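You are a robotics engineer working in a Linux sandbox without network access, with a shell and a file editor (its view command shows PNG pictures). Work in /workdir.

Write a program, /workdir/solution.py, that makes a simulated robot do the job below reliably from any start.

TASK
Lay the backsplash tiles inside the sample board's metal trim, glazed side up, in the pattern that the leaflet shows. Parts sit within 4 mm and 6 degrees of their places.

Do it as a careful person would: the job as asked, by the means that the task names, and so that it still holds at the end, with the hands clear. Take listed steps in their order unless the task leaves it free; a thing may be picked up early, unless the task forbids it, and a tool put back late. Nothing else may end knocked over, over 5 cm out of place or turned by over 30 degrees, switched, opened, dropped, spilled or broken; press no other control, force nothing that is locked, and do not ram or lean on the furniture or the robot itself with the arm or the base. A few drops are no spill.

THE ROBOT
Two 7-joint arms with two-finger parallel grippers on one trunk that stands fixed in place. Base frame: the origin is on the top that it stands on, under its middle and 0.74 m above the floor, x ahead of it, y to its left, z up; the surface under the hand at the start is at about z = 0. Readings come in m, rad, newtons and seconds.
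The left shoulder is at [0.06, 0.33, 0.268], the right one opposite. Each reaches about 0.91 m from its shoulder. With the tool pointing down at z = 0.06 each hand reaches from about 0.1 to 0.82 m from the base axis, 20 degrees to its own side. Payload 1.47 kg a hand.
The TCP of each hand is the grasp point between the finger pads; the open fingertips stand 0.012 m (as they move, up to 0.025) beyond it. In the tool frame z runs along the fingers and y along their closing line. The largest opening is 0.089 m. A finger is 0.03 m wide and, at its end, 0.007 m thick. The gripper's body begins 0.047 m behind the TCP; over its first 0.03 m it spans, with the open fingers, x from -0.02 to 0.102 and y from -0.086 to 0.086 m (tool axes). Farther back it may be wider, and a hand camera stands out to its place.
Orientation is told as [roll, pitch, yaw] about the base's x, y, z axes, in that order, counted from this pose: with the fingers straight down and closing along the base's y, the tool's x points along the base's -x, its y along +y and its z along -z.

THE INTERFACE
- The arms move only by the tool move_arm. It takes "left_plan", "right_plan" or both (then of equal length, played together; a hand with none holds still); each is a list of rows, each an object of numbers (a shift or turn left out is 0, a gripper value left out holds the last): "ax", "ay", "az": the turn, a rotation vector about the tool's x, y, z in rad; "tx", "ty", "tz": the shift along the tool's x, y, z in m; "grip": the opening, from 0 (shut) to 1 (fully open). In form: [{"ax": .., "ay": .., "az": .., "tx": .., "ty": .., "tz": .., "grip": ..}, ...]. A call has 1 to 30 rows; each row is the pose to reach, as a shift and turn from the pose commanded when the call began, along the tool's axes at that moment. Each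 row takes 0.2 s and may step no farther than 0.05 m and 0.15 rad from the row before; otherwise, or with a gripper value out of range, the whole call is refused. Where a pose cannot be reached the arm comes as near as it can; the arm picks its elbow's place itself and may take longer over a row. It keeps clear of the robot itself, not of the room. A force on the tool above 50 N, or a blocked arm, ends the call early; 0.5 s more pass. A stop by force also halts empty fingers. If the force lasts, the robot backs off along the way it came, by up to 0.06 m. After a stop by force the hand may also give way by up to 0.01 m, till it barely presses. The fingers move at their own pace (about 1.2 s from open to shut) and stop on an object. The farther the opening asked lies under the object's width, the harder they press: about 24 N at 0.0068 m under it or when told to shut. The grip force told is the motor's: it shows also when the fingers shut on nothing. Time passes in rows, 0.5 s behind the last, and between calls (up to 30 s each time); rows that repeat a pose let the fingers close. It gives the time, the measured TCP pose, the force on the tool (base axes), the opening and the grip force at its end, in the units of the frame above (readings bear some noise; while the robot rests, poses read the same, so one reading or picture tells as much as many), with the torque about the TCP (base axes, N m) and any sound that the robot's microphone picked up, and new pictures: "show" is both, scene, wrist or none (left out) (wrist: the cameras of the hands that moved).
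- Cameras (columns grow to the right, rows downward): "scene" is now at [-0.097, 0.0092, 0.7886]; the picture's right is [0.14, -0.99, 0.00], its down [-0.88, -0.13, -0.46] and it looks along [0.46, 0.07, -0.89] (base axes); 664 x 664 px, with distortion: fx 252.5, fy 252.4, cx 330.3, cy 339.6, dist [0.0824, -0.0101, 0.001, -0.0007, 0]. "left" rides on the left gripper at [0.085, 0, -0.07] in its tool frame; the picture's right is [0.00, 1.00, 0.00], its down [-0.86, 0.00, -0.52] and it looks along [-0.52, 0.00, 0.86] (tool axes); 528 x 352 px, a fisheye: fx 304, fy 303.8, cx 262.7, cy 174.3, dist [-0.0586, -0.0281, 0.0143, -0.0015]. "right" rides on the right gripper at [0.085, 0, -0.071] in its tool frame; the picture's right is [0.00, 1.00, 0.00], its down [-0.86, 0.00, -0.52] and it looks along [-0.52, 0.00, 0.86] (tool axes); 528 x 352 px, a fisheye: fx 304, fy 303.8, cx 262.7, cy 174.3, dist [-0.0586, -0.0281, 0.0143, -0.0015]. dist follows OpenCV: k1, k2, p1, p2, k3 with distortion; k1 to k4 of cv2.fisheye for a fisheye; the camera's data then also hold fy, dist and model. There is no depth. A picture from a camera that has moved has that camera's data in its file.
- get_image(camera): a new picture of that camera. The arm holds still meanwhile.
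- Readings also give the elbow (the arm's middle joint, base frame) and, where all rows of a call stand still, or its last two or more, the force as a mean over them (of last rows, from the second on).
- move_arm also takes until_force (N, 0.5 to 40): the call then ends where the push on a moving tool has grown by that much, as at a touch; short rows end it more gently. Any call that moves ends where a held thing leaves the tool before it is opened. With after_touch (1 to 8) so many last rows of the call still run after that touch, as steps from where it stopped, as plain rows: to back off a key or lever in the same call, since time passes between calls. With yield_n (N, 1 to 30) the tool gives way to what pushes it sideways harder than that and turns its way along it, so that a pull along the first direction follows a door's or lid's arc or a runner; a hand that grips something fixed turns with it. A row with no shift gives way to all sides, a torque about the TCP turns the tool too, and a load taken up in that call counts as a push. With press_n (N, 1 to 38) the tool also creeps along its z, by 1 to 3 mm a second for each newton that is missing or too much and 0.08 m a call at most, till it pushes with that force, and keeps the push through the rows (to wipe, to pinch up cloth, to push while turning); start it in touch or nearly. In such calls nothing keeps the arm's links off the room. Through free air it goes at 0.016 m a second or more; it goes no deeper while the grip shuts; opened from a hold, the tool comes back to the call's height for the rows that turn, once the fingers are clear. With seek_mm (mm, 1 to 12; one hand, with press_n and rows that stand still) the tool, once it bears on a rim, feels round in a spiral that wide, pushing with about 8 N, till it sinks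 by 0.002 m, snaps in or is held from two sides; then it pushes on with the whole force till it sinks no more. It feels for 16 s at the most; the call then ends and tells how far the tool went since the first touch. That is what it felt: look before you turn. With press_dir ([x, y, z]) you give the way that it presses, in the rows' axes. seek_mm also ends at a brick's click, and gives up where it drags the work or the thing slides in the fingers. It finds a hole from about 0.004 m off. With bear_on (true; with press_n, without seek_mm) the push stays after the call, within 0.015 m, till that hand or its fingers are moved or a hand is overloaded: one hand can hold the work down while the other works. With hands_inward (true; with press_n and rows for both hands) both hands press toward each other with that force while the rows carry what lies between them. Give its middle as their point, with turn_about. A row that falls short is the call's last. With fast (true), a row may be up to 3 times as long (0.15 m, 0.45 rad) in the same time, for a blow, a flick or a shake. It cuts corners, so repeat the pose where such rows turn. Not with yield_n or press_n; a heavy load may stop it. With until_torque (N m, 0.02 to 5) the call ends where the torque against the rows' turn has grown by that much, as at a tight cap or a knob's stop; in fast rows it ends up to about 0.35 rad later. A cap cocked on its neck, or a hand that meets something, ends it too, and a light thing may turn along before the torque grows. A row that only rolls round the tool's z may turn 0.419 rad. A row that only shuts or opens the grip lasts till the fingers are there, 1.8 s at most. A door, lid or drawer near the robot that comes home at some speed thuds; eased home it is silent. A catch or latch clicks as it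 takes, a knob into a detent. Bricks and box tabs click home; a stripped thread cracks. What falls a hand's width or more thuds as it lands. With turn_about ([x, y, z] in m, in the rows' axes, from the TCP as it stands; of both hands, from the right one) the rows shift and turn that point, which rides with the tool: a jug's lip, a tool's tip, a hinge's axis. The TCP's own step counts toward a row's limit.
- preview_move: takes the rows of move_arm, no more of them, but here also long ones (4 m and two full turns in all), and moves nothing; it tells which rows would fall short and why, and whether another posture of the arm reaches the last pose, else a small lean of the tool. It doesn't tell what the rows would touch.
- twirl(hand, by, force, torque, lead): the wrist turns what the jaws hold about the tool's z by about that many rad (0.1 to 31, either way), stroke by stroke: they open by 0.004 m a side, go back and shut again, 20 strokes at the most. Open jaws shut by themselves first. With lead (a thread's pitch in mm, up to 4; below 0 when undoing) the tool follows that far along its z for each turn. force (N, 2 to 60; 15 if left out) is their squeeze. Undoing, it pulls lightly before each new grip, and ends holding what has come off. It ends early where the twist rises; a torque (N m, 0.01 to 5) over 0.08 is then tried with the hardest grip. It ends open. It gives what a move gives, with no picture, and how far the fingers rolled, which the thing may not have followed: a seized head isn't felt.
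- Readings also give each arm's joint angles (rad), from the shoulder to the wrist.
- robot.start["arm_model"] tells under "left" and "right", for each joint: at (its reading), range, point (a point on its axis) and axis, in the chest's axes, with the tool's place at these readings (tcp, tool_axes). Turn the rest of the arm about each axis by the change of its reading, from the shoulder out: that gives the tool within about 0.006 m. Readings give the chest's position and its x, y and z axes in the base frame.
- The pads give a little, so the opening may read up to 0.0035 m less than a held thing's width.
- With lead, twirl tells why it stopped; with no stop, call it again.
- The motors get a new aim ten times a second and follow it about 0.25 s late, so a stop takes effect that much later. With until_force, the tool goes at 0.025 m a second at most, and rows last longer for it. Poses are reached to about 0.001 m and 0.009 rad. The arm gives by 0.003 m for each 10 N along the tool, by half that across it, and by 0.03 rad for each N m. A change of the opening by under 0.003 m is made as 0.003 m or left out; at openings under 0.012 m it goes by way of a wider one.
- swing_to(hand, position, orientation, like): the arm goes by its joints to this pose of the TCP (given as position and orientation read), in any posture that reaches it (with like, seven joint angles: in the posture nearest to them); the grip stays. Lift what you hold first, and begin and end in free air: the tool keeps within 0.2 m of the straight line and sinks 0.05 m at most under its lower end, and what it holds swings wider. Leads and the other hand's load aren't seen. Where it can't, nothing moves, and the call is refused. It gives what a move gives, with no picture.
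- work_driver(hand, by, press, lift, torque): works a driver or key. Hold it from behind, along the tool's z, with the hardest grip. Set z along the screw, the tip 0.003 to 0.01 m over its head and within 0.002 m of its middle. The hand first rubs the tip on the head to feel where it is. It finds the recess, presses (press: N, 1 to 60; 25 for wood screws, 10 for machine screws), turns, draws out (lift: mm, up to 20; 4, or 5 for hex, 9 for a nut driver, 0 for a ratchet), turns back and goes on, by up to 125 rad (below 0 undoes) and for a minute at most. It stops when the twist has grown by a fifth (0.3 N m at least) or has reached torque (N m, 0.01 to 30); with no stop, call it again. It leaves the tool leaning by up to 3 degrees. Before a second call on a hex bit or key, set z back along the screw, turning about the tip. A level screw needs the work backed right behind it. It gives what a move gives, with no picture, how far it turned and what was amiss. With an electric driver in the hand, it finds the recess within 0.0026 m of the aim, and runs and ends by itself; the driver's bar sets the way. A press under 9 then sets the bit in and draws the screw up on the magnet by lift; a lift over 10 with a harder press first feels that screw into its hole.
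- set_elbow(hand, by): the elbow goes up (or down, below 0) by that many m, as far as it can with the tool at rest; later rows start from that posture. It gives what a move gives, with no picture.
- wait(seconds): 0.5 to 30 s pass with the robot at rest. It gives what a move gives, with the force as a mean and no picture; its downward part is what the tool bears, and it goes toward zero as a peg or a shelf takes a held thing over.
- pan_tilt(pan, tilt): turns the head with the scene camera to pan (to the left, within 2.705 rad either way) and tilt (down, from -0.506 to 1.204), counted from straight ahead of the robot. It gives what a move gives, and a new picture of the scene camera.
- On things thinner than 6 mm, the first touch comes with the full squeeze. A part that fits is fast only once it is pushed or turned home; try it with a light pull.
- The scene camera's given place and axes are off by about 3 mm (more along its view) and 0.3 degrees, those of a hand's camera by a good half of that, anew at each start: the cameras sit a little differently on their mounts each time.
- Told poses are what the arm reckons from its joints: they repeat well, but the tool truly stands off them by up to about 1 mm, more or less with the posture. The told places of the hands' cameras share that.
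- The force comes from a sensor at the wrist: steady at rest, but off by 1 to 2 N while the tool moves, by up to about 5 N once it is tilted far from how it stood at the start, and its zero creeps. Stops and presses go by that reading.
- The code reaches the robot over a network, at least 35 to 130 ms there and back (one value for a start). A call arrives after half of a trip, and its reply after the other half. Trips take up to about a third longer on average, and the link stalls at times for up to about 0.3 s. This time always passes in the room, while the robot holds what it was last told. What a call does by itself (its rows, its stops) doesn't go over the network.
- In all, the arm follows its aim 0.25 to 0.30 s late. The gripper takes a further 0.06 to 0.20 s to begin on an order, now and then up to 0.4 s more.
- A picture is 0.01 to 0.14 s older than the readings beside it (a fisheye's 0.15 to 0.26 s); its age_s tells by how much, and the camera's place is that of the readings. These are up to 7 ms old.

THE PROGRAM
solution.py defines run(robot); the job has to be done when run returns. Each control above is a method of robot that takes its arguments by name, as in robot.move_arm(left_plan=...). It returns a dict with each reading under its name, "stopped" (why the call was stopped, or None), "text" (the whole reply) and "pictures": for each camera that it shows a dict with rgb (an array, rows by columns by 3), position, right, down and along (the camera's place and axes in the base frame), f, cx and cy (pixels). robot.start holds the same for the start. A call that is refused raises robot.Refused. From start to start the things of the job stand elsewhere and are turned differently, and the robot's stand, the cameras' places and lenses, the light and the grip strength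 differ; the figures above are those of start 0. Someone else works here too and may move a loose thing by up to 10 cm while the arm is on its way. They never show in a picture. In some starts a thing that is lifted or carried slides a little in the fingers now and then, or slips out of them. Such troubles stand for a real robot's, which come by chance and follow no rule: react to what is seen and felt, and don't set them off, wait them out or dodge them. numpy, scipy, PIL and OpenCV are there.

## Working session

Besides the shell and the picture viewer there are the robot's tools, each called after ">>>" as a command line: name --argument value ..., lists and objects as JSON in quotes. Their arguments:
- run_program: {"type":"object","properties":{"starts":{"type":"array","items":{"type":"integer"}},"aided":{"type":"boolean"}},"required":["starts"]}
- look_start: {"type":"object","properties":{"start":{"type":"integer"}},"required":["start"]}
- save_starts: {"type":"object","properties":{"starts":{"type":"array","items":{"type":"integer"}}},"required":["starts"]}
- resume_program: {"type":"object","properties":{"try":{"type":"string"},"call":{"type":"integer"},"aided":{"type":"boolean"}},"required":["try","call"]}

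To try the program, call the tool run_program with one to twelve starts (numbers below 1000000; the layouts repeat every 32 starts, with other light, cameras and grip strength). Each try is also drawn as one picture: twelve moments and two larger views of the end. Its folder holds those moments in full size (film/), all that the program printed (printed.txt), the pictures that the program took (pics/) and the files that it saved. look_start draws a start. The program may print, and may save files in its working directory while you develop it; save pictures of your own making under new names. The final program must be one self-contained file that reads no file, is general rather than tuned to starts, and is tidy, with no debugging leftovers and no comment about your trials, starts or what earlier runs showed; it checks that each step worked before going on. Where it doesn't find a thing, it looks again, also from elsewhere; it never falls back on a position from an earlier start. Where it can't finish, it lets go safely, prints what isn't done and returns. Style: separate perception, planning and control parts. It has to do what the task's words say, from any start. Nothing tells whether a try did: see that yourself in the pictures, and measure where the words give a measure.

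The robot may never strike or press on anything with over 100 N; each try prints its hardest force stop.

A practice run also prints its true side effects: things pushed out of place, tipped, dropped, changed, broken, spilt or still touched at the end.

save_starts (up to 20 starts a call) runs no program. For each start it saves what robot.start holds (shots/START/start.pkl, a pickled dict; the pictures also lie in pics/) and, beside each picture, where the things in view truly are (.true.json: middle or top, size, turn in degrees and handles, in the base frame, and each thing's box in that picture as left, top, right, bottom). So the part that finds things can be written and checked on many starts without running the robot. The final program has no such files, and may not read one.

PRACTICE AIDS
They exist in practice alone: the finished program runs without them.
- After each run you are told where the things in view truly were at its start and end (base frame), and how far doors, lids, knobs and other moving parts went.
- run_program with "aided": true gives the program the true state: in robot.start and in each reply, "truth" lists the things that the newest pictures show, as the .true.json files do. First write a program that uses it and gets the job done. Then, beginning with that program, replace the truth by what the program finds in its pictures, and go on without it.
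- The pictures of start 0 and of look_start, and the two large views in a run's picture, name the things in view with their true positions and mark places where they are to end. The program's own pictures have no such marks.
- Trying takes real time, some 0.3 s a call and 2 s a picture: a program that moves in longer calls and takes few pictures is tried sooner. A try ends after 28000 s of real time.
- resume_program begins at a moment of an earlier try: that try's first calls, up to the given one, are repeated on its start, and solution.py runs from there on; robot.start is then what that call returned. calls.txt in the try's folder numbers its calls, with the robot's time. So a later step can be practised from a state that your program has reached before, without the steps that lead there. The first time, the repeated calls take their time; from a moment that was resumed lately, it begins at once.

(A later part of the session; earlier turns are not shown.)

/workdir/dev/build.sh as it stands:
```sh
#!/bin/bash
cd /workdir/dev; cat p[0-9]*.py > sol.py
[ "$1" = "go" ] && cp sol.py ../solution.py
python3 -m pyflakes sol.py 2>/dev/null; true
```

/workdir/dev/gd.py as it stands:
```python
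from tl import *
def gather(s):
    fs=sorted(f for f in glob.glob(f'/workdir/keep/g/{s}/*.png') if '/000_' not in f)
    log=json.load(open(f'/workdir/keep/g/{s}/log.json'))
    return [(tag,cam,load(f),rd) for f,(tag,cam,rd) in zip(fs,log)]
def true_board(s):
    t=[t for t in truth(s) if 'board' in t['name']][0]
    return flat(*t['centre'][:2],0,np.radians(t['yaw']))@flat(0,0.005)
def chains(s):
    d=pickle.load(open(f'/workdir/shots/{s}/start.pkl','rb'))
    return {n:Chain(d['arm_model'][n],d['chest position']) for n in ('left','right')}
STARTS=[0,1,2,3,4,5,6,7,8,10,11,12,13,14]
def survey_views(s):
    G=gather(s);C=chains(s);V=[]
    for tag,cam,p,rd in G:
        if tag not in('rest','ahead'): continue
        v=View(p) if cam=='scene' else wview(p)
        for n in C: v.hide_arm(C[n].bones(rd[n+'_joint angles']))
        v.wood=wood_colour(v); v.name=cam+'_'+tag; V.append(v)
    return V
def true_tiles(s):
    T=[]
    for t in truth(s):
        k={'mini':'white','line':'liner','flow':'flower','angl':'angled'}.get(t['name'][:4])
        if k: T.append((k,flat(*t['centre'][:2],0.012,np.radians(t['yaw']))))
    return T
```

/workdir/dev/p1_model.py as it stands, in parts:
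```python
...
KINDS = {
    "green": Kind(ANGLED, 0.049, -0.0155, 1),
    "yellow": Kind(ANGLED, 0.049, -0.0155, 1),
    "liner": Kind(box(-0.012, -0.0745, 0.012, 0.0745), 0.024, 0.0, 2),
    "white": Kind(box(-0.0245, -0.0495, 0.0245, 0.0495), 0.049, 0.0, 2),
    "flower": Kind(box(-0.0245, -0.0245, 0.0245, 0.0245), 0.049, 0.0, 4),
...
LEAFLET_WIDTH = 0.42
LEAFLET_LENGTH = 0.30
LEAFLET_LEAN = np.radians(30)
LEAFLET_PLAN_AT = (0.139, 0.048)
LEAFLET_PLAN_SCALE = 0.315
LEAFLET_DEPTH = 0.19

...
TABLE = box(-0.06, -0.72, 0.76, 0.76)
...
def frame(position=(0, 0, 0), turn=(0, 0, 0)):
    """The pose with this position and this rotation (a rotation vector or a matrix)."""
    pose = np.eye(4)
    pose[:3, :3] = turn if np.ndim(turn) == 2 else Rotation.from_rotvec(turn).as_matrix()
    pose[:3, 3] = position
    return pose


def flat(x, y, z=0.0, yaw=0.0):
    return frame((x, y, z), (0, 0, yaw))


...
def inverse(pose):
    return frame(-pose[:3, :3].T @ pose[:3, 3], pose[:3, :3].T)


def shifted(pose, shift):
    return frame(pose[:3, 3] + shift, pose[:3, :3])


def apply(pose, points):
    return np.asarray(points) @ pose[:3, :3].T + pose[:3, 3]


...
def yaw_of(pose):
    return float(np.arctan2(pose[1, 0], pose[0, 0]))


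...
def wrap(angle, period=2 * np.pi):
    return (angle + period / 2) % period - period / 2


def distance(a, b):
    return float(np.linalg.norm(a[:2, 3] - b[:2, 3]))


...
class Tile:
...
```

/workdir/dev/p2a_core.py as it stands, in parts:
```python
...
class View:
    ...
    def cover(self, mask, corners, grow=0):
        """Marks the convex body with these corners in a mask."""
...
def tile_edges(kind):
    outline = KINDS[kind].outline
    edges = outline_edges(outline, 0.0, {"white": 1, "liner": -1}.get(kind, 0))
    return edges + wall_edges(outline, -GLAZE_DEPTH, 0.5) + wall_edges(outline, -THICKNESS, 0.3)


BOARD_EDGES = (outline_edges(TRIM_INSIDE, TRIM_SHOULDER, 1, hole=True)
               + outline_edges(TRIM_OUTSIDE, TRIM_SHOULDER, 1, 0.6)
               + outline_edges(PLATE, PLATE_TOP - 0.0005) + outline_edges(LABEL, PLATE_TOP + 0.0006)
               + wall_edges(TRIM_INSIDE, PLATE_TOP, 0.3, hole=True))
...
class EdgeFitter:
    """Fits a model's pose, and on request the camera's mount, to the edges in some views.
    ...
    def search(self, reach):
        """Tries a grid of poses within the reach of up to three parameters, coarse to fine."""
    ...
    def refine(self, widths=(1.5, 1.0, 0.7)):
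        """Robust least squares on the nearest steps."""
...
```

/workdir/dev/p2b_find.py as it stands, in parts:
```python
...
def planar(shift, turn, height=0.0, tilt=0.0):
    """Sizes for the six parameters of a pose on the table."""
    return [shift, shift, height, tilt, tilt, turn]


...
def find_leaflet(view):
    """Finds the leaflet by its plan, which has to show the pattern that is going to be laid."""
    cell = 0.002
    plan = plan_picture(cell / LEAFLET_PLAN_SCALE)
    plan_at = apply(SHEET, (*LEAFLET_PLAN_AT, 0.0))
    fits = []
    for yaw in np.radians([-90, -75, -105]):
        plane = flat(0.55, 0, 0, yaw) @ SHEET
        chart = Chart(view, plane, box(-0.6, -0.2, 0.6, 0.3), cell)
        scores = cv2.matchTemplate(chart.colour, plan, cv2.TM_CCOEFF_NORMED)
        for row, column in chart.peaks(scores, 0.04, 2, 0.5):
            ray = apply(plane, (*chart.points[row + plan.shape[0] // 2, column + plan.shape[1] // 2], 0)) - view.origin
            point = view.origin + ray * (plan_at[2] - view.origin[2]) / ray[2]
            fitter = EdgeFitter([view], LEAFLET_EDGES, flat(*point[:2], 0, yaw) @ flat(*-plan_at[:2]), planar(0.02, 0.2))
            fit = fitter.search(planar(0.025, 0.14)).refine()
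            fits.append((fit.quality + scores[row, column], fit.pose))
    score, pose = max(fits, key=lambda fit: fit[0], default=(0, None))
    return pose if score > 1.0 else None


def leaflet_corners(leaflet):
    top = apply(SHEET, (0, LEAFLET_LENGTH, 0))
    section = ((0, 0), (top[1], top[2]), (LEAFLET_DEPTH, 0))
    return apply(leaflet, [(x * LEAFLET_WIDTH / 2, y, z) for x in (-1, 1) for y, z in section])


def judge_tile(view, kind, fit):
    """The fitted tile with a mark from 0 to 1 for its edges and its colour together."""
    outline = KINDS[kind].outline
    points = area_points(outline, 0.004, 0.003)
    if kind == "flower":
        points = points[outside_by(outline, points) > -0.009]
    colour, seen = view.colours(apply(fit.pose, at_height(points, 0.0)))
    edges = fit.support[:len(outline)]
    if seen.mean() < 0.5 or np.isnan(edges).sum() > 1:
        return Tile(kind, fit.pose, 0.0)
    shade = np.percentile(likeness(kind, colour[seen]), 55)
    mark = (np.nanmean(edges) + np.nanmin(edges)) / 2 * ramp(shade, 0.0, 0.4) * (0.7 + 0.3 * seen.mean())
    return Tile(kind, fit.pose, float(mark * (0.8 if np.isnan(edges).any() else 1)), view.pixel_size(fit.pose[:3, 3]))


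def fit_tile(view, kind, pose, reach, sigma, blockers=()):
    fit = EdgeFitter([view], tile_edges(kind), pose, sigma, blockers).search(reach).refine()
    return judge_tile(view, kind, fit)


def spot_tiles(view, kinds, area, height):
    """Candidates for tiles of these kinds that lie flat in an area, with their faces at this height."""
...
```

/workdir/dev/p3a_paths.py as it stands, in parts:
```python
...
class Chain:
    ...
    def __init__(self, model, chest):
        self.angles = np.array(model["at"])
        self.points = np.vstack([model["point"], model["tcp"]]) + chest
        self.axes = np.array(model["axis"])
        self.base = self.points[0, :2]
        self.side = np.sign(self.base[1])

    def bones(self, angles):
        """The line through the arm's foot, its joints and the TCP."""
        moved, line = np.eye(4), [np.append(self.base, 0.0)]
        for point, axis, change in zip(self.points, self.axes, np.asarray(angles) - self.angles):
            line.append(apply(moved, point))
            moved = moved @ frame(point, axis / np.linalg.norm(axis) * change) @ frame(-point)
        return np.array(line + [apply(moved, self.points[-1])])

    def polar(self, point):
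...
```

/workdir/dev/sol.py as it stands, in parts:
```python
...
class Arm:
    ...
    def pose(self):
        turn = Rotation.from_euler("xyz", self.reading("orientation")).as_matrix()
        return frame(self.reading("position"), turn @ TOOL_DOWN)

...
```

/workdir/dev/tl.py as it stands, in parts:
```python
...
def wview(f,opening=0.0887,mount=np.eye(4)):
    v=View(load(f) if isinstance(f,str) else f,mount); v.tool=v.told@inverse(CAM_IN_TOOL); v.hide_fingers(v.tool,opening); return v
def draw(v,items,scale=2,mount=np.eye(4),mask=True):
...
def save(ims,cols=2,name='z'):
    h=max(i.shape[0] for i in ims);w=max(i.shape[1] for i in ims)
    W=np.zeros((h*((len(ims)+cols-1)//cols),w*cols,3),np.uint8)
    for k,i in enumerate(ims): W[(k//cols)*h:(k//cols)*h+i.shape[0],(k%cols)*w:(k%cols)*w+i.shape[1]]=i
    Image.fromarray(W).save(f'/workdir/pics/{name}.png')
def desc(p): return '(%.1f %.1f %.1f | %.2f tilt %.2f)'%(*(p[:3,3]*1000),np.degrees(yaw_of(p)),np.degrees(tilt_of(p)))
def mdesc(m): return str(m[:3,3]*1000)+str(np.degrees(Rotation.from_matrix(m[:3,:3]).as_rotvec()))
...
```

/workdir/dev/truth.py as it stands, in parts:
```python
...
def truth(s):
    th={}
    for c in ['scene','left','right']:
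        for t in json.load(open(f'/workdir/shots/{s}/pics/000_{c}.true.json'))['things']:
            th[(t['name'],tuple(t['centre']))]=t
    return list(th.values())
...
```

View /workdir/pics/z.png

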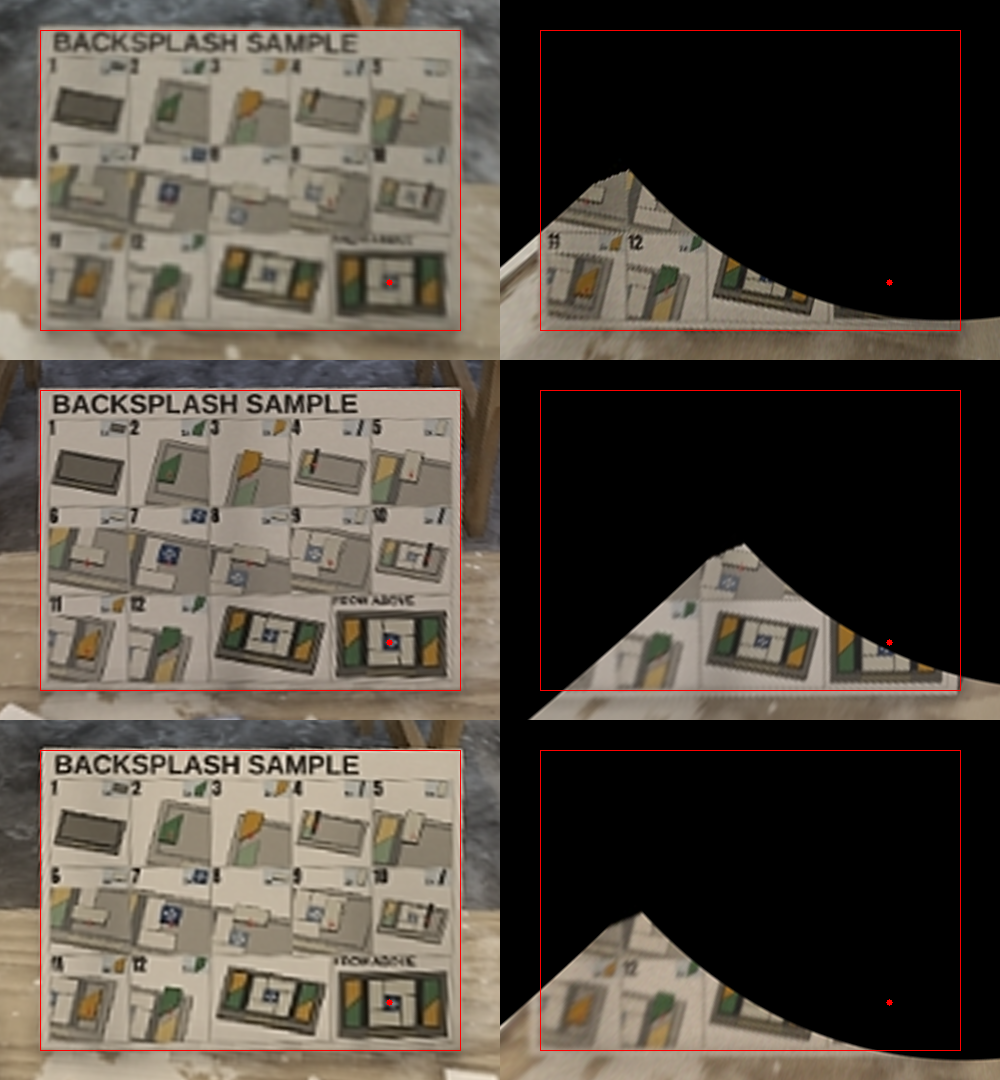

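```bash
cd /workdir/dev
python3 - <<'E'
s=open('p1_model.py').read()
s=s.replace("LEAFLET_LENGTH = 0.30\n","LEAFLET_LENGTH = 0.303\n").replace("LEAFLET_DEPTH = 0.19","LEAFLET_DEPTH = 0.195")
open('p1_model.py','w').write(s)
s=open('p2b_find.py').read()
s=s.replace("fits.append((fit.quality + scores[row, column], fit.pose))","fits.append((fit.quality + scores[row, column], shifted(fit.pose, point - apply(fit.pose, plan_at))))")
open('p2b_find.py','w').write(s)
s=open('p3a_paths.py').read()
s=s.replace('''        """The line through the arm's foot, its joints and the TCP."""
        moved, line = np.eye(4), [np.append(self.base, 0.0)]
        for point, axis, change in zip(self.points, self.axes, np.asarray(angles) - self.angles):
            line.append(apply(moved, point))
            moved = moved @ frame(point, axis / np.linalg.norm(axis) * change) @ frame(-point)
        return np.array(line + [apply(moved, self.points[-1])])
''','''        """The line through the arm's foot, its joints, the shoulder's housing and the TCP."""
        moved, line = np.eye(4), [np.append(self.base, 0.0)]
        for point, axis, change in zip(self.points, self.axes, np.asarray(angles) - self.angles):
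            line.append(apply(moved, point + (self.housing if len(line) == 2 else 0)))
            moved = moved @ frame(point, axis / np.linalg.norm(axis) * change) @ frame(-point)
        return np.array(line + [apply(moved, self.points[-1])])
''').replace('''        self.side = np.sign(self.base[1])
''','''        self.side = np.sign(self.base[1])
        self.housing = -0.055 * self.side * self.axes[1]
''')
open('p3a_paths.py','w').write(s)
E
./build.sh
cat > t8.py <<'E'
from gd import *
import time,sys
SIG=[.01,.01,.0003,.0005,.0005,.05]+[.002]*3+[.004]*3
for s in STARTS:
    G=gather(s);B=true_board(s)@flat(0,.001);V=survey_views(s)
    fs=EdgeFitter(V[:1],BOARD_EDGES,B,[0]*6+[.003]*3+[.004]*3).search([0]*6+[.012,.012]).refine()
    V[0].pose=V[0].told@fs.mount
    l=find_leaflet(V[0])
    L=[t for t in truth(s) if 'leaf' in t['name']][0];L=flat(*L['centre'][:2],0,np.radians(L['yaw']))@flat(0,-0.095)
    T=true_tiles(s);best=np.zeros((len(T),len(V)));err=np.zeros((len(T),len(V)));false=[];t0=time.time()
    for j,v in enumerate(V):
        v.cover(v.hidden,leaflet_corners(l))
        for t in spot_tiles(v,KINDS,TABLE,0.012):
            k='angled' if t.kind in('green','yellow') else t.kind
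            m=[i for i,(kk,p) in enumerate(T) if kk==k and distance(p,t.pose)<0.012 and abs(wrap(yaw_of(p)-yaw_of(t.pose),2*np.pi/KINDS[t.kind].symmetry))<0.15]
            if m:
                if t.quality>best[m[0],j]: best[m[0],j]=t.quality;err[m[0],j]=distance(T[m[0]][1],t.pose)*1000
            elif t.quality>0.3: false.append((round(t.quality,2),t.kind,v.name,t.pose[:2,3].round(3).tolist(),min(round(distance(p,t.pose),3) for _,p in T)))
    print(s,'leaf',desc(inverse(L)@l),round(time.time()-t0,1));print('  3 views',best[:,:3].max(1),'\n  5 views',best.max(1),'\n  err',err[np.arange(11),best.argmax(1)].round(0));print('  ',sorted(false)[::-1][:4])
    if s==5: save([draw(v,[],1) for v in V],3)
E
python3 t8.py
```

```text
0 leaf (2.8 4.1 -0.0 | 0.04 tilt 0.00) 8.6
  3 views [0.88 0.91 0.64 0.91 0.9  0.9  0.97 0.95 0.64 0.92 0.72] 
  5 views [0.88 0.91 0.92 0.91 0.9  0.9  0.97 0.95 0.92 0.92 0.84] 
  err [1. 2. 5. 5. 1. 2. 1. 1. 3. 1. 5.]
   [(0.6, 'yellow', 'left_rest', [0.422, -0.316], 0.028), (0.59, 'white', 'scene_rest', [0.535, 0.195], 0.148), (0.56, 'yellow', 'scene_rest', [0.499, 0.437], 0.036), (0.41, 'liner', 'right_rest', [0.371, -0.065], 0.119)]
1 leaf (2.1 0.8 -0.0 | -0.53 tilt 0.00) 8.5
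  3 views [0.92 0.88 0.83 0.92 0.94 0.96 0.94 0.93 0.78 0.92 0.82] 
  5 views [0.92 0.88 0.85 0.92 0.97 0.96 0.94 0.93 0.93 0.92 0.82] 
  err [8. 2. 3. 8. 5. 3. 2. 2. 3. 1. 4.]
   [(0.58, 'yellow', 'scene_rest', [0.429, -0.407], 0.028), (0.46, 'white', 'left_rest', [0.267, -0.386], 0.041), (0.46, 'liner', 'right_rest', [-0.037, 0.076], 0.325), (0.42, 'liner', 'left_rest', [0.332, 0.108], 0.12)]
2 leaf (2.7 1.5 -0.0 | -0.28 tilt 0.00) 8.1
  3 views [0.92 0.89 0.73 0.93 0.91 0.92 0.93 0.96 0.77 0.9  0.8 ] 
  5 views [0.92 0.89 0.73 0.93 0.91 0.92 0.93 0.96 0.77 0.9  0.85] 
  err [1. 1. 2. 0. 2. 1. 1. 1. 3. 1. 3.]
   [(0.52, 'liner', 'right_rest', [0.343, -0.07], 0.095), (0.44, 'white', 'scene_rest', [0.538, 0.196], 0.143), (0.43, 'liner', 'left_rest', [0.435, -0.333], 0.016), (0.39, 'yellow', 'scene_rest', [0.442, 0.451], 0.03)]
3 leaf (2.0 0.8 -0.0 | -0.02 tilt 0.00) 8.4
  3 views [0.85 0.89 0.76 0.96 0.98 0.93 0.96 0.98 0.69 0.91 0.79] 
  5 views [0.85 0.89 0.94 0.96 0.98 0.96 0.96 0.98 0.89 0.91 0.86] 
  err [4. 4. 5. 3. 1. 4. 1. 1. 6. 1. 3.]
   [(0.5, 'white', 'right_rest', [0.255, 0.192], 0.084), (0.5, 'liner', 'left_rest', [0.358, -0.359], 0.022), (0.41, 'liner', 'right_rest', [0.321, -0.176], 0.058), (0.34, 'liner', 'right_rest', [0.378, -0.175], 0.051)]
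4 leaf (0.7 1.8 -0.0 | -0.14 tilt 0.00) 8.2
  3 views [0.88 0.91 0.63 0.94 0.84 0.94 0.95 0.92 0.65 0.9  0.85] 
  5 views [0.88 0.91 0.63 0.94 0.84 0.94 0.95 0.92 0.65 0.9  0.87] 
  err [6. 4. 2. 2. 3. 3. 2. 2. 3. 1. 5.]
   [(0.59, 'liner', 'right_ahead', [0.198, 0.239], 0.019), (0.42, 'yellow', 'scene_rest', [0.508, -0.323], 0.024), (0.42, 'liner', 'left_rest', [0.467, 0.029], 0.093), (0.38, 'white', 'left_rest', [0.45, 0.082], 0.061)]
5 leaf (1.6 2.2 -0.0 | -0.08 tilt 0.00) 8.3
  3 views [0.86 0.9  0.81 0.92 0.91 0.92 0.94 0.93 0.54 0.9  0.92] 
  5 views [0.86 0.9  0.92 0.92 0.91 0.92 0.94 0.93 0.73 0.9  0.92] 
  err [0. 2. 6. 1. 2. 3. 1. 1. 6. 1. 7.]
   [(0.9, 'green', 'left_rest', [0.332, -0.225], 0.013), (0.77, 'white', 'left_rest', [0.431, -0.188], 0.012), (0.49, 'liner', 'left_rest', [0.3, -0.347], 0.022), (0.47, 'liner', 'right_rest', [0.395, -0.027], 0.177)]
6 leaf (0.6 3.2 -0.0 | 0.22 tilt 0.00) 8.1
  3 views [0.87 0.88 0.65 0.93 0.97 0.88 0.91 0.95 0.58 0.91 0.79] 
  5 views [0.87 0.88 0.83 0.93 0.97 0.88 0.91 0.95 0.58 0.91 0.79] 
  err [1. 3. 1. 3. 2. 2. 3. 1. 3. 4. 3.]
   [(0.55, 'liner', 'left_rest', [0.415, -0.363], 0.022), (0.5, 'liner', 'right_rest', [0.308, -0.053], 0.107), (0.42, 'yellow', 'scene_rest', [0.597, -0.246], 0.03), (0.38, 'liner', 'left_rest', [-0.042, -0.076], 0.327)]
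7 leaf (1.2 0.4 -0.0 | -0.05 tilt 0.00) 8.7
  3 views [0.91 0.89 0.93 0.92 0.96 0.77 0.91 0.94 0.62 0.89 0.88] 
  5 views [0.91 0.89 0.93 0.92 0.96 0.89 0.91 0.94 0.88 0.89 0.88] 
  err [7. 2. 6. 1. 1. 5. 5. 2. 4. 3. 5.]
   [(0.85, 'green', 'right_ahead', [0.255, 0.256], 0.013), (0.79, 'white', 'right_rest', [0.381, 0.287], 0.019), (0.68, 'green', 'right_rest', [0.253, 0.248], 0.017), (0.57, 'liner', 'right_rest', [0.395, 0.489], 0.038)]
8 leaf (2.5 0.9 -0.0 | -0.37 tilt 0.00) 8.4
  3 views [0.92 0.92 0.76 0.97 0.92 0.85 0.95 0.93 0.73 0.9  0.88] 
  5 views [0.92 0.92 0.76 0.97 0.92 0.94 0.95 0.96 0.73 0.9  0.88] 
  err [7. 2. 6. 2. 3. 3. 3. 4. 2. 3. 3.]
   [(0.68, 'green', 'right_ahead', [0.22, 0.292], 0.012), (0.52, 'green', 'right_rest', [0.247, 0.311], 0.04), (0.51, 'green', 'right_rest', [0.251, 0.282], 0.03), (0.46, 'liner', 'left_rest', [0.397, 0.065], 0.123)]
10 leaf (3.4 7.1 -0.0 | -0.51 tilt 0.00) 7.9
  3 views [0.68 0.88 0.77 0.96 0.96 0.9  0.95 0.96 0.72 0.89 0.79] 
  5 views [0.68 0.88 0.77 0.96 0.98 0.96 0.95 0.96 0.72 0.89 0.79] 
  err [2. 3. 1. 5. 3. 1. 4. 1. 2. 4. 4.]
   [(0.69, 'yellow', 'right_rest', [0.334, 0.642], 0.031), (0.52, 'liner', 'right_rest', [0.328, -0.059], 0.151), (0.51, 'white', 'scene_rest', [0.536, 0.194], 0.115), (0.49, 'flower', 'left_rest', [0.557, 0.095], 0.028)]
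11 leaf (3.5 0.3 -0.0 | -0.46 tilt 0.00) 8.1
  3 views [0.74 0.92 0.65 0.95 0.91 0.93 0.97 0.96 0.77 0.89 0.89] 
  5 views [0.74 0.92 0.65 0.95 0.91 0.94 0.97 0.96 0.77 0.89 0.89] 
  err [1. 1. 2. 2. 1. 6. 1. 1. 5. 2. 8.]
   [(0.78, 'yellow', 'left_rest', [0.335, -0.409], 0.013), (0.52, 'liner', 'scene_rest', [0.134, 0.043], 0.138), (0.52, 'liner', 'left_rest', [-0.042, -0.078], 0.162), (0.5, 'yellow', 'right_rest', [0.387, 0.357], 0.035)]
12 leaf (1.2 0.2 -0.0 | 0.15 tilt 0.00) 8.0
  3 views [0.83 0.87 0.88 0.95 0.97 0.89 0.96 0.98 0.76 0.88 0.81] 
  5 views [0.83 0.87 0.88 0.95 0.97 0.95 0.96 0.98 0.9  0.88 0.86] 
  err [2. 2. 3. 1. 3. 3. 3. 1. 4. 4. 3.]
   [(0.54, 'yellow', 'scene_rest', [0.476, 0.293], 0.034), (0.52, 'green', 'scene_rest', [0.178, 0.296], 0.028), (0.4, 'liner', 'scene_rest', [0.033, -0.025], 0.277), (0.36, 'green', 'right_ahead', [0.175, 0.324], 0.03)]
13 leaf (1.1 0.9 -0.0 | -0.02 tilt 0.00) 8.1
  3 views [0.82 0.88 0.74 0.95 0.99 0.94 0.94 0.96 0.58 0.93 0.89] 
  5 views [0.84 0.88 0.74 0.95 0.99 0.94 0.94 0.96 0.89 0.93 0.89] 
  err [4. 2. 2. 0. 1. 2. 2. 5. 2. 1. 2.]
   [(0.56, 'green', 'left_rest', [0.249, -0.383], 0.035), (0.53, 'green', 'left_rest', [0.257, -0.403], 0.036), (0.43, 'liner', 'right_rest', [-0.037, 0.082], 0.381), (0.42, 'white', 'scene_rest', [0.241, 0.165], 0.095)]
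14 leaf (3.1 3.1 -0.0 | 0.09 tilt 0.00) 8.1
  3 views [0.86 0.87 0.72 0.94 0.97 0.96 0.93 0.95 0.65 0.91 0.74] 
  5 views [0.86 0.87 0.72 0.94 0.97 0.97 0.93 0.95 0.81 0.91 0.84] 
  err [5. 2. 0. 2. 0. 6. 2. 4. 3. 1. 1.]
   [(0.78, 'liner', 'left_rest', [0.287, -0.394], 0.021), (0.69, 'white', 'right_rest', [0.277, 0.529], 0.008), (0.44, 'white', 'left_rest', [0.4, 0.088], 0.061), (0.43, 'white', 'right_rest', [0.493, 0.083], 0.1)]
```

View /workdir/pics/z.png

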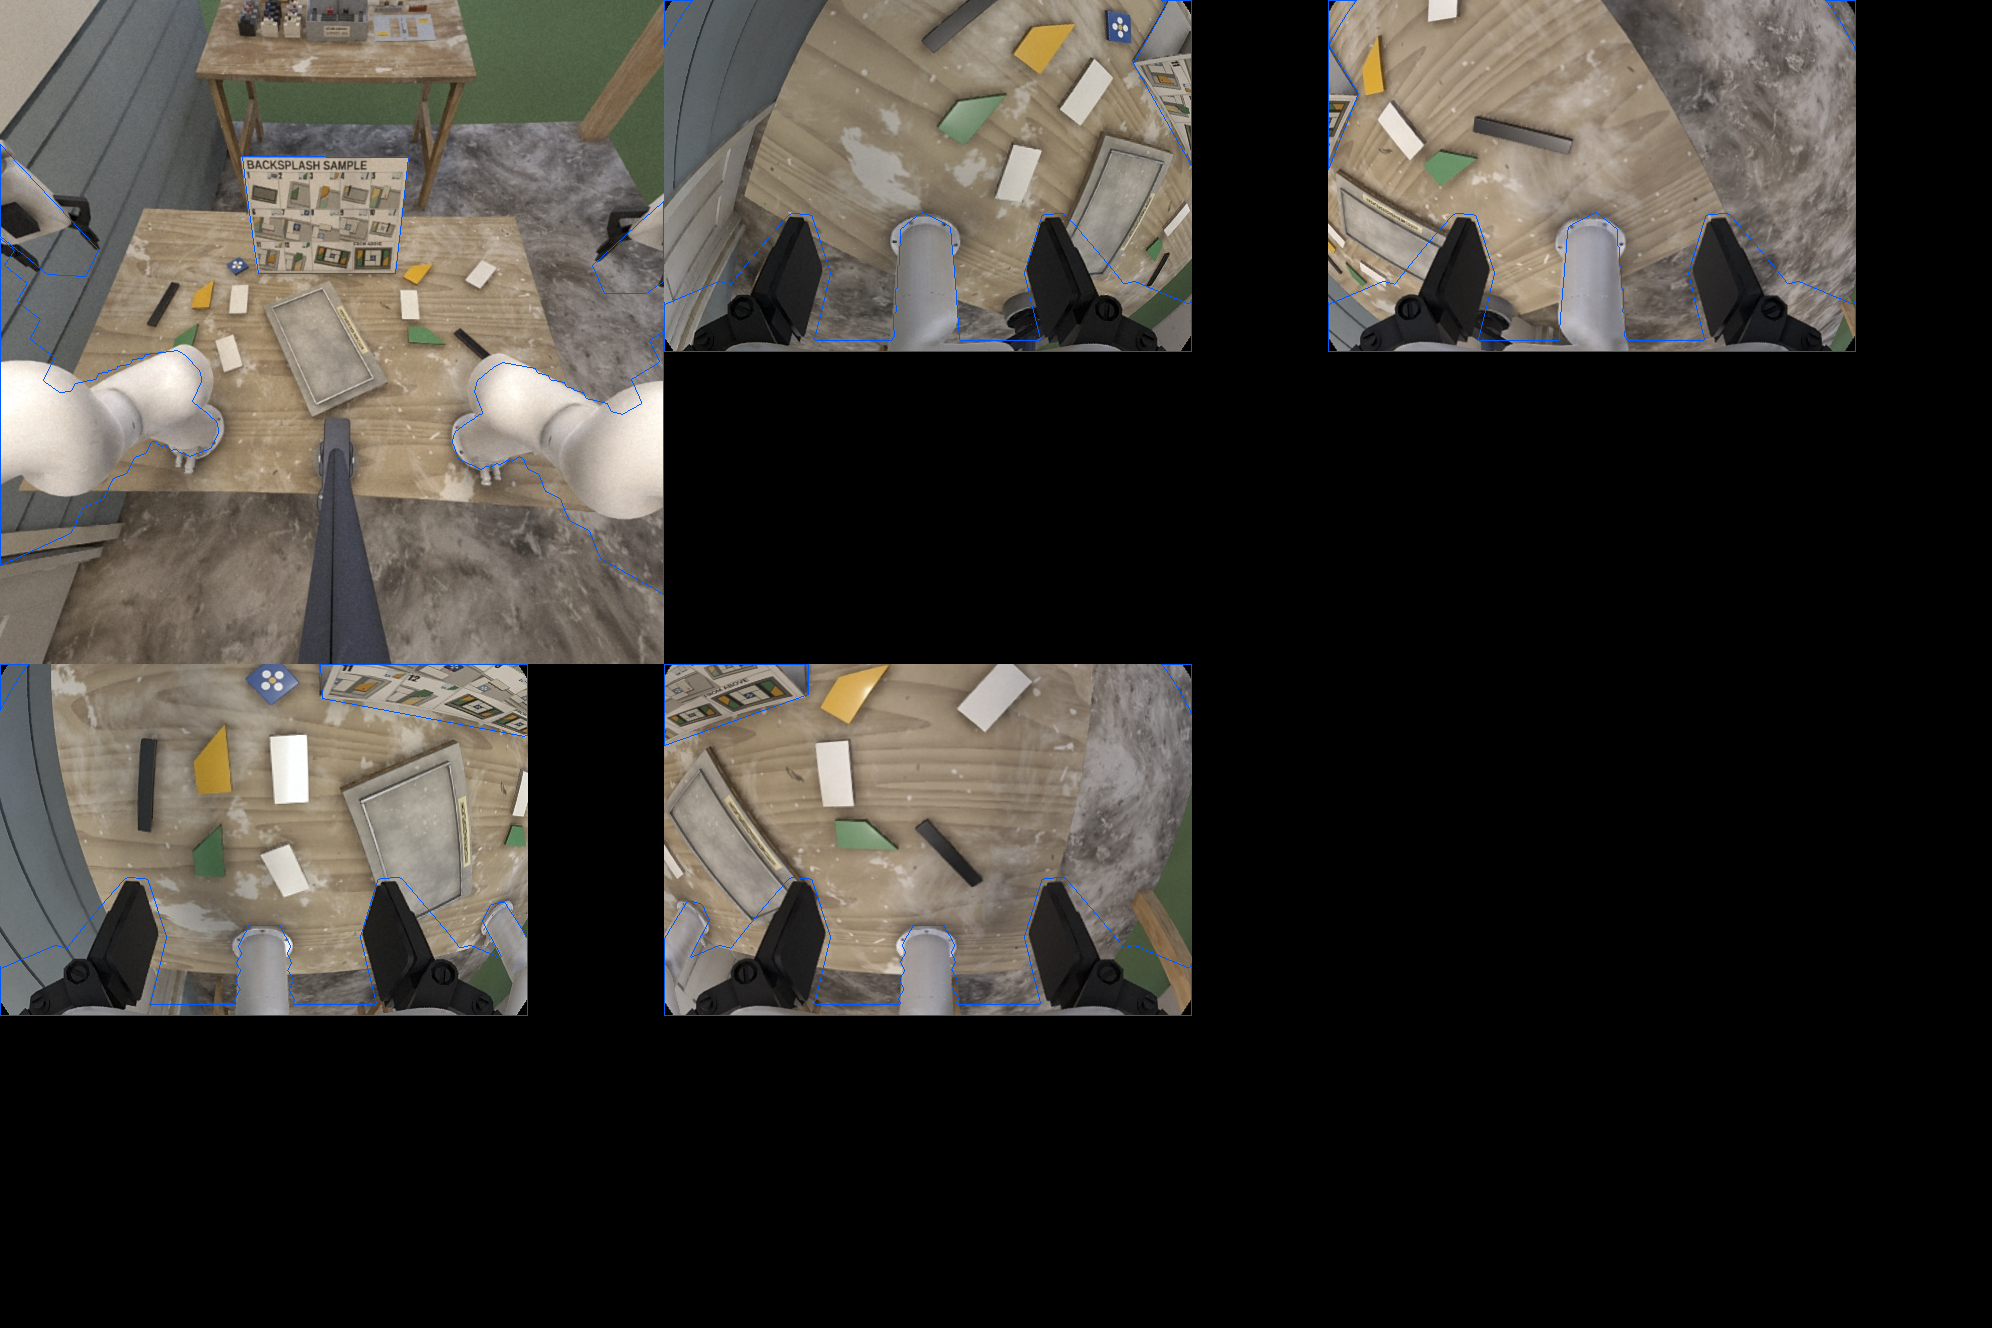

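```bash
cd /workdir/dev
python3 - <<'E'
s=open('p2b_find.py').read()
s=s.replace("""    edges = fit.support[:len(outline)]
""","""    edges = np.fmax(*fit.support.reshape(3, -1)[:2])
""")
open('p2b_find.py','w').write(s)
E
./build.sh; grep -E "^(down|grip|lift|hover|in|open) " ../runs/008_start1/printed.txt | cut -c1-170
cat > t9.py <<'E'
from gd import *
SIG=[.01,.01,.0003,.0005,.0005,.05]+[.002]*3+[.004]*3
G=gather(1);V=survey_views(1)
f=EdgeFitter([wview(p) for tag,cam,p,rd in G if tag=='cal' and cam=='right'],BOARD_EDGES,true_board(1),SIG).refine((4,2.5,1.5,1,0.7))
M=f.mount;B=f.pose;print(mdesc(M),desc(B))
ims=[]
def v_(n,o):
    v=wview(f'../keep/exp2/{n:03d}_right.png',o,M);v.wood=V[2].wood;return v
def full(p): return str(p[:3,3]*1000)+str(np.degrees(Rotation.from_matrix(p[:3,:3]).as_rotvec()))
laid=[]
for kind,c,yaw,ns in (('white',(0.435,-0.293),-89,(79,83,86,88,92,95,97,99)),('liner',(0.416,-0.476),95,(102,105,109,111,115,117,119,122)),('yellow',(0.457,-0.404),-81,(124,128,131,133,137,140,142,144))):
    w=KINDS[kind].width;P=flat(*c,0.012,np.radians(yaw))
    for n,o in zip(ns[:3],(w+.014,w+.014,w)):
        v=v_(n,o);t=fit_tile(v,kind,P,planar(0.008,0.1),planar(0.01,0.2));print(kind,n,desc(t.pose),round(t.quality,2))
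        g=EdgeFitter([v],tile_edges(kind),t.pose,planar(.01,.2,.005,.1)).refine();print('    6dof',full(inverse(t.pose)@g.pose))
    H=inverse(v.tool)@t.pose
    for n in ns[3:6]:
        v=v_(n,w);g=EdgeFitter([v],tile_edges(kind),v.tool@H,[.0007,.004,.002,.04,.005,.01]).search([0,.006,.004,.08]).refine()
        print('  held',n,full(inverse(v.tool@H)@g.pose),round(g.quality,2),g.support[:4],g.spread[:6]*1000)
        if n!=ns[3]:
            b=EdgeFitter([v],BOARD_EDGES,B,planar(.001,.005),[Tile(kind,g.pose).corners]+[l.corners for l in laid]).refine();print('     board',desc(inverse(B)@b.pose),round(b.quality,2),b.spread[[0,1,5]]*1000,' tile on board',desc(inverse(b.pose)@g.pose))
            if n==ns[5]: ims.append(draw(v,[(tile_edges(kind),g.pose),(BOARD_EDGES,b.pose)],2))
    P=flat(*g.pose[:2,3],0.032,yaw_of(g.pose))
    for n in ns[6:]:
        v=v_(n,w+.008);t=fit_tile(v,kind,P,planar(0.004,0.05),planar(0.003,0.05))
        b=EdgeFitter([v],BOARD_EDGES,B,planar(.001,.005),[t.corners]+[l.corners for l in laid]).refine();print('  laid',n,round(t.quality,2),desc(inverse(B)@b.pose),'tile on board',desc(inverse(b.pose)@t.pose))
    laid.append(t);ims.append(draw(v,[(tile_edges(kind),t.pose),(BOARD_EDGES,b.pose)],2))
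save(ims,2)
E
python3 t9.py
```

```text
down 33.7 [0.4347, -0.2918, 0.0314] [0.007, 0.005, -3.126] F [0.1, -0.2, 0.1] T [0.03, 0.01, 0.0] w 0.0633 0.2 None
grip 35.6 [0.435, -0.2921, 0.0316] [0.007, 0.007, -3.117] F [0.6, 0.0, 0.1] T [-0.03, 0.06, 0.0] w 0.0489 23.3 None
lift 37.1 [0.4352, -0.293, 0.0846] [-0.005, -0.007, -3.126] F [0.5, -0.2, -1.2] T [0.02, 0.07, 0.0] w 0.0489 23.2 None
hover 40.6 [0.3358, -0.0213, 0.0716] [-0.004, 0.002, -3.1] F [0.3, -0.2, -0.9] T [0.01, 0.04, 0.0] w 0.0489 23.6 None
in 43.0 [0.3365, -0.0206, 0.0562] [0.003, 0.0, -3.108] F [-0.1, 0.3, -1.0] T [-0.05, 0.01, 0.0] w 0.0489 23.8 None
open 44.2 [0.3369, -0.0205, 0.0565] [0.005, 0.0, -3.108] F [0.1, 0.0, -0.2] T [0.0, 0.03, -0.01] w 0.0564 0.1 None
down 53.8 [0.4164, -0.4759, 0.0327] [0.002, 0.005, -3.049] F [0.1, -0.2, 0.3] T [0.03, 0.01, 0.0] w 0.0375 0.0 None
grip 55.0 [0.4164, -0.4759, 0.0327] [0.002, 0.005, -3.049] F [-0.2, -0.2, 0.4] T [0.02, -0.04, 0.0] w 0.024 23.9 None
lift 56.5 [0.4158, -0.4758, 0.0855] [0.0, -0.004, -3.058] F [0.1, 0.0, -0.9] T [-0.01, 0.02, -0.01] w 0.024 23.4 None
hover 61.5 [0.3125, 0.0175, 0.0739] [0.0, 0.0, -3.105] F [0.2, 0.1, -0.7] T [-0.01, 0.02, 0.0] w 0.024 24.0 None
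in 64.0 [0.3132, 0.017, 0.0607] [0.0, 0.0, -3.105] F [0.9, 0.0, -0.3] T [-0.01, 0.0, 0.01] w 0.024 24.1 stopped in row 8 (right hand): the force on the tool changed by as
open 65.3 [0.3131, 0.017, 0.0607] [0.0, 0.0, -3.105] F [-0.1, -0.1, 0.2] T [0.0, -0.01, 0.0] w 0.0324 0.0 None
down 73.1 [0.4574, -0.4042, 0.032] [-0.005, -0.002, -2.984] F [0.1, 0.0, 0.3] T [-0.01, 0.03, 0.0] w 0.0633 0.0 None
grip 75.0 [0.4574, -0.4042, 0.0319] [-0.007, -0.002, -2.985] F [0.2, -0.3, 0.3] T [0.02, 0.01, -0.01] w 0.0489 23.9 None
lift 76.5 [0.4565, -0.4041, 0.0849] [0.002, -0.002, -2.984] F [0.2, 0.0, -0.9] T [-0.01, 0.04, -0.01] w 0.0489 23.7 None
hover 79.8 [0.3193, -0.1928, 0.0724] [0.004, -0.002, -3.11] F [0.2, 0.0, -0.5] T [-0.01, 0.02, -0.01] w 0.0489 23.6 None
in 82.3 [0.3196, -0.1913, 0.0564] [0.003, -0.002, -3.101] F [0.0, -0.1, -0.6] T [0.02, -0.01, 0.0] w 0.0489 23.9 None
open 83.7 [0.3196, -0.1913, 0.0564] [0.003, -0.002, -3.101] F [0.0, -0.1, 0.3] T [0.0, 0.01, 0.0] w 0.0573 0.1 None
[-2.33  0.49 -0.41][-0.03 -0.04  0.03] (318.4 -70.8 -0.1 | -88.10 tilt 0.07)
white 79 (436.7 -291.5 12.0 | -89.64 tilt 0.00) 0.63
    6dof [ 0.24 -1.97 -3.75][-0.94  0.91  0.16]
white 83 (435.4 -291.8 12.0 | -88.57 tilt 0.00) 0.4
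    6dof [-0.01 -0.8  -2.16][-0.26  0.37 -0.89]
white 86 (435.3 -291.5 12.0 | -87.70 tilt 0.00) 0.3
    6dof [ 0.15 -0.79 -2.06][-0.01  1.35 -0.97]
  held 88 [-0.02 -1.3  -2.47][-0.21 -0.   -1.  ] 0.75 [0.94 0.8  0.49 0.87] [0.07 0.13 0.21 3.25 4.48 1.74]
  held 92 [-0.08 -1.19 -2.25][-0.01  0.05 -1.05] 0.82 [0.99 0.86 0.6  0.92] [0.07 0.12 0.19 2.94 4.41 1.66]
     board (0.0 -0.7 0.0 | 0.06 tilt 0.00) 0.71 [0.09 0.06 0.69]  tile on board (-49.8 18.3 49.9 | 0.26 tilt 0.68)
  held 95 [-0.07 -0.43 -2.11][-0.42  0.02 -1.1 ] 0.91 [0.93 0.9  0.87 0.96] [0.07 0.11 0.18 2.85 4.38 1.67]
     board (2.1 -0.8 0.0 | 0.06 tilt 0.00) 0.66 [0.11 0.06 0.71]  tile on board (-52.1 20.2 34.8 | -0.26 tilt 0.78)
  laid 97 0.32 (0.6 -0.7 0.0 | 0.12 tilt 0.00) tile on board (-51.5 21.9 32.0 | -0.29 tilt 0.07)
  laid 99 0.44 (0.7 -0.8 0.0 | 0.10 tilt 0.00) tile on board (-51.0 21.7 32.0 | -0.38 tilt 0.07)
liner 102 (416.1 -474.2 12.0 | 94.46 tilt 0.00) 0.54
    6dof [-0.01  0.25 -2.39][ 0.18  0.11 -0.03]
liner 105 (414.4 -474.2 12.0 | 94.06 tilt 0.00) 0.29
    6dof [-0.1   0.47 -3.68][ 0.46 -1.    0.33]
liner 109 (415.8 -474.7 12.0 | 94.99 tilt 0.00) 0.32
    6dof [-0.57  0.43 -2.83][ 0.87 -1.38 -0.03]
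  held 111 [-0.56  0.34 -2.35][ 0.61 -0.01  0.04] 0.96 [0.91 0.96 0.99 0.97] [0.06 0.08 0.27 3.72 4.97 1.06]
  held 115 [-0.54  0.36 -2.48][ 0.68 -0.01 -0.01] 0.94 [0.91 0.95 0.91 0.96] [0.06 0.08 0.28 3.79 4.97 1.06]
     board (0.3 -0.6 0.0 | 0.10 tilt 0.00) 0.77 [0.06 0.07 0.73]  tile on board (-89.5 -2.9 50.7 | 179.78 tilt 0.94)
  held 117 [-0.52  0.42 -2.83][ 0.94 -0.01 -0.01] 0.92 [0.93 0.89 0.9  0.95] [0.06 0.09 0.28 3.87 4.97 1.09]
     board (-0.2 -1.0 0.0 | -0.02 tilt 0.00) 0.72 [0.06 0.07 0.79]  tile on board (-88.7 -2.2 37.4 | 179.91 tilt 1.23)
  laid 119 0.53 (-0.1 -0.9 0.0 | 0.02 tilt 0.00) tile on board (-89.9 -0.6 32.0 | -179.74 tilt 0.07)
  laid 122 0.84 (-0.1 -1.1 0.0 | 0.09 tilt 0.00) tile on board (-90.3 1.7 32.0 | -179.54 tilt 0.07)
yellow 124 (458.7 -402.9 12.0 | -81.36 tilt 0.00) 0.6
    6dof [ 0.81 -1.12 -5.97][-5.39  0.73 -0.84]
yellow 128 (456.5 -403.0 12.0 | -81.28 tilt 0.00) 0.27
    6dof [ 0.84 -0.79 -2.85][ 0.09  1.02 -0.13]
yellow 131 (456.2 -402.6 12.0 | -81.21 tilt 0.00) 0.28
    6dof [ 1.58 -1.48 -3.95][-3.67  3.1  -1.21]
  held 133 [ 0.5 -1.5 -1.6][ 1.86 -0.1   0.53] 0.79 [0.86 0.88 0.66 0.93] [0.14 0.3  0.5  7.28 4.37 3.41]
  held 137 [ 0.78 -0.12 -2.48][-0.25 -0.12 -0.02] 0.78 [0.87 0.96 0.6  0.81] [0.14 0.25 0.49 7.66 4.33 3.24]
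     board (0.5 -0.2 0.0 | 0.04 tilt 0.00) 0.78 [0.08 0.08 0.87]  tile on board (120.5 -3.9 50.6 | -0.38 tilt 0.73)
  held 140 [ 0.3   0.25 -0.78][-0.65  0.08 -0.18] 0.68 [0.95 0.91 0.57 0.01] [0.19 0.31 0.62 8.9  4.39 3.52]
     board (0.7 -0.8 0.0 | 0.10 tilt 0.00) 0.75 [0.07 0.08 0.86]  tile on board (118.7 -3.0 35.9 | -0.09 tilt 0.83)
  laid 142 0.24 (0.6 -0.8 0.0 | 0.10 tilt 0.00) tile on board (118.1 -3.0 32.1 | 0.16 tilt 0.07)
  laid 144 0.3 (0.3 -0.9 0.0 | 0.04 tilt 0.00) tile on board (118.6 -3.3 32.1 | 0.95 tilt 0.07)
```

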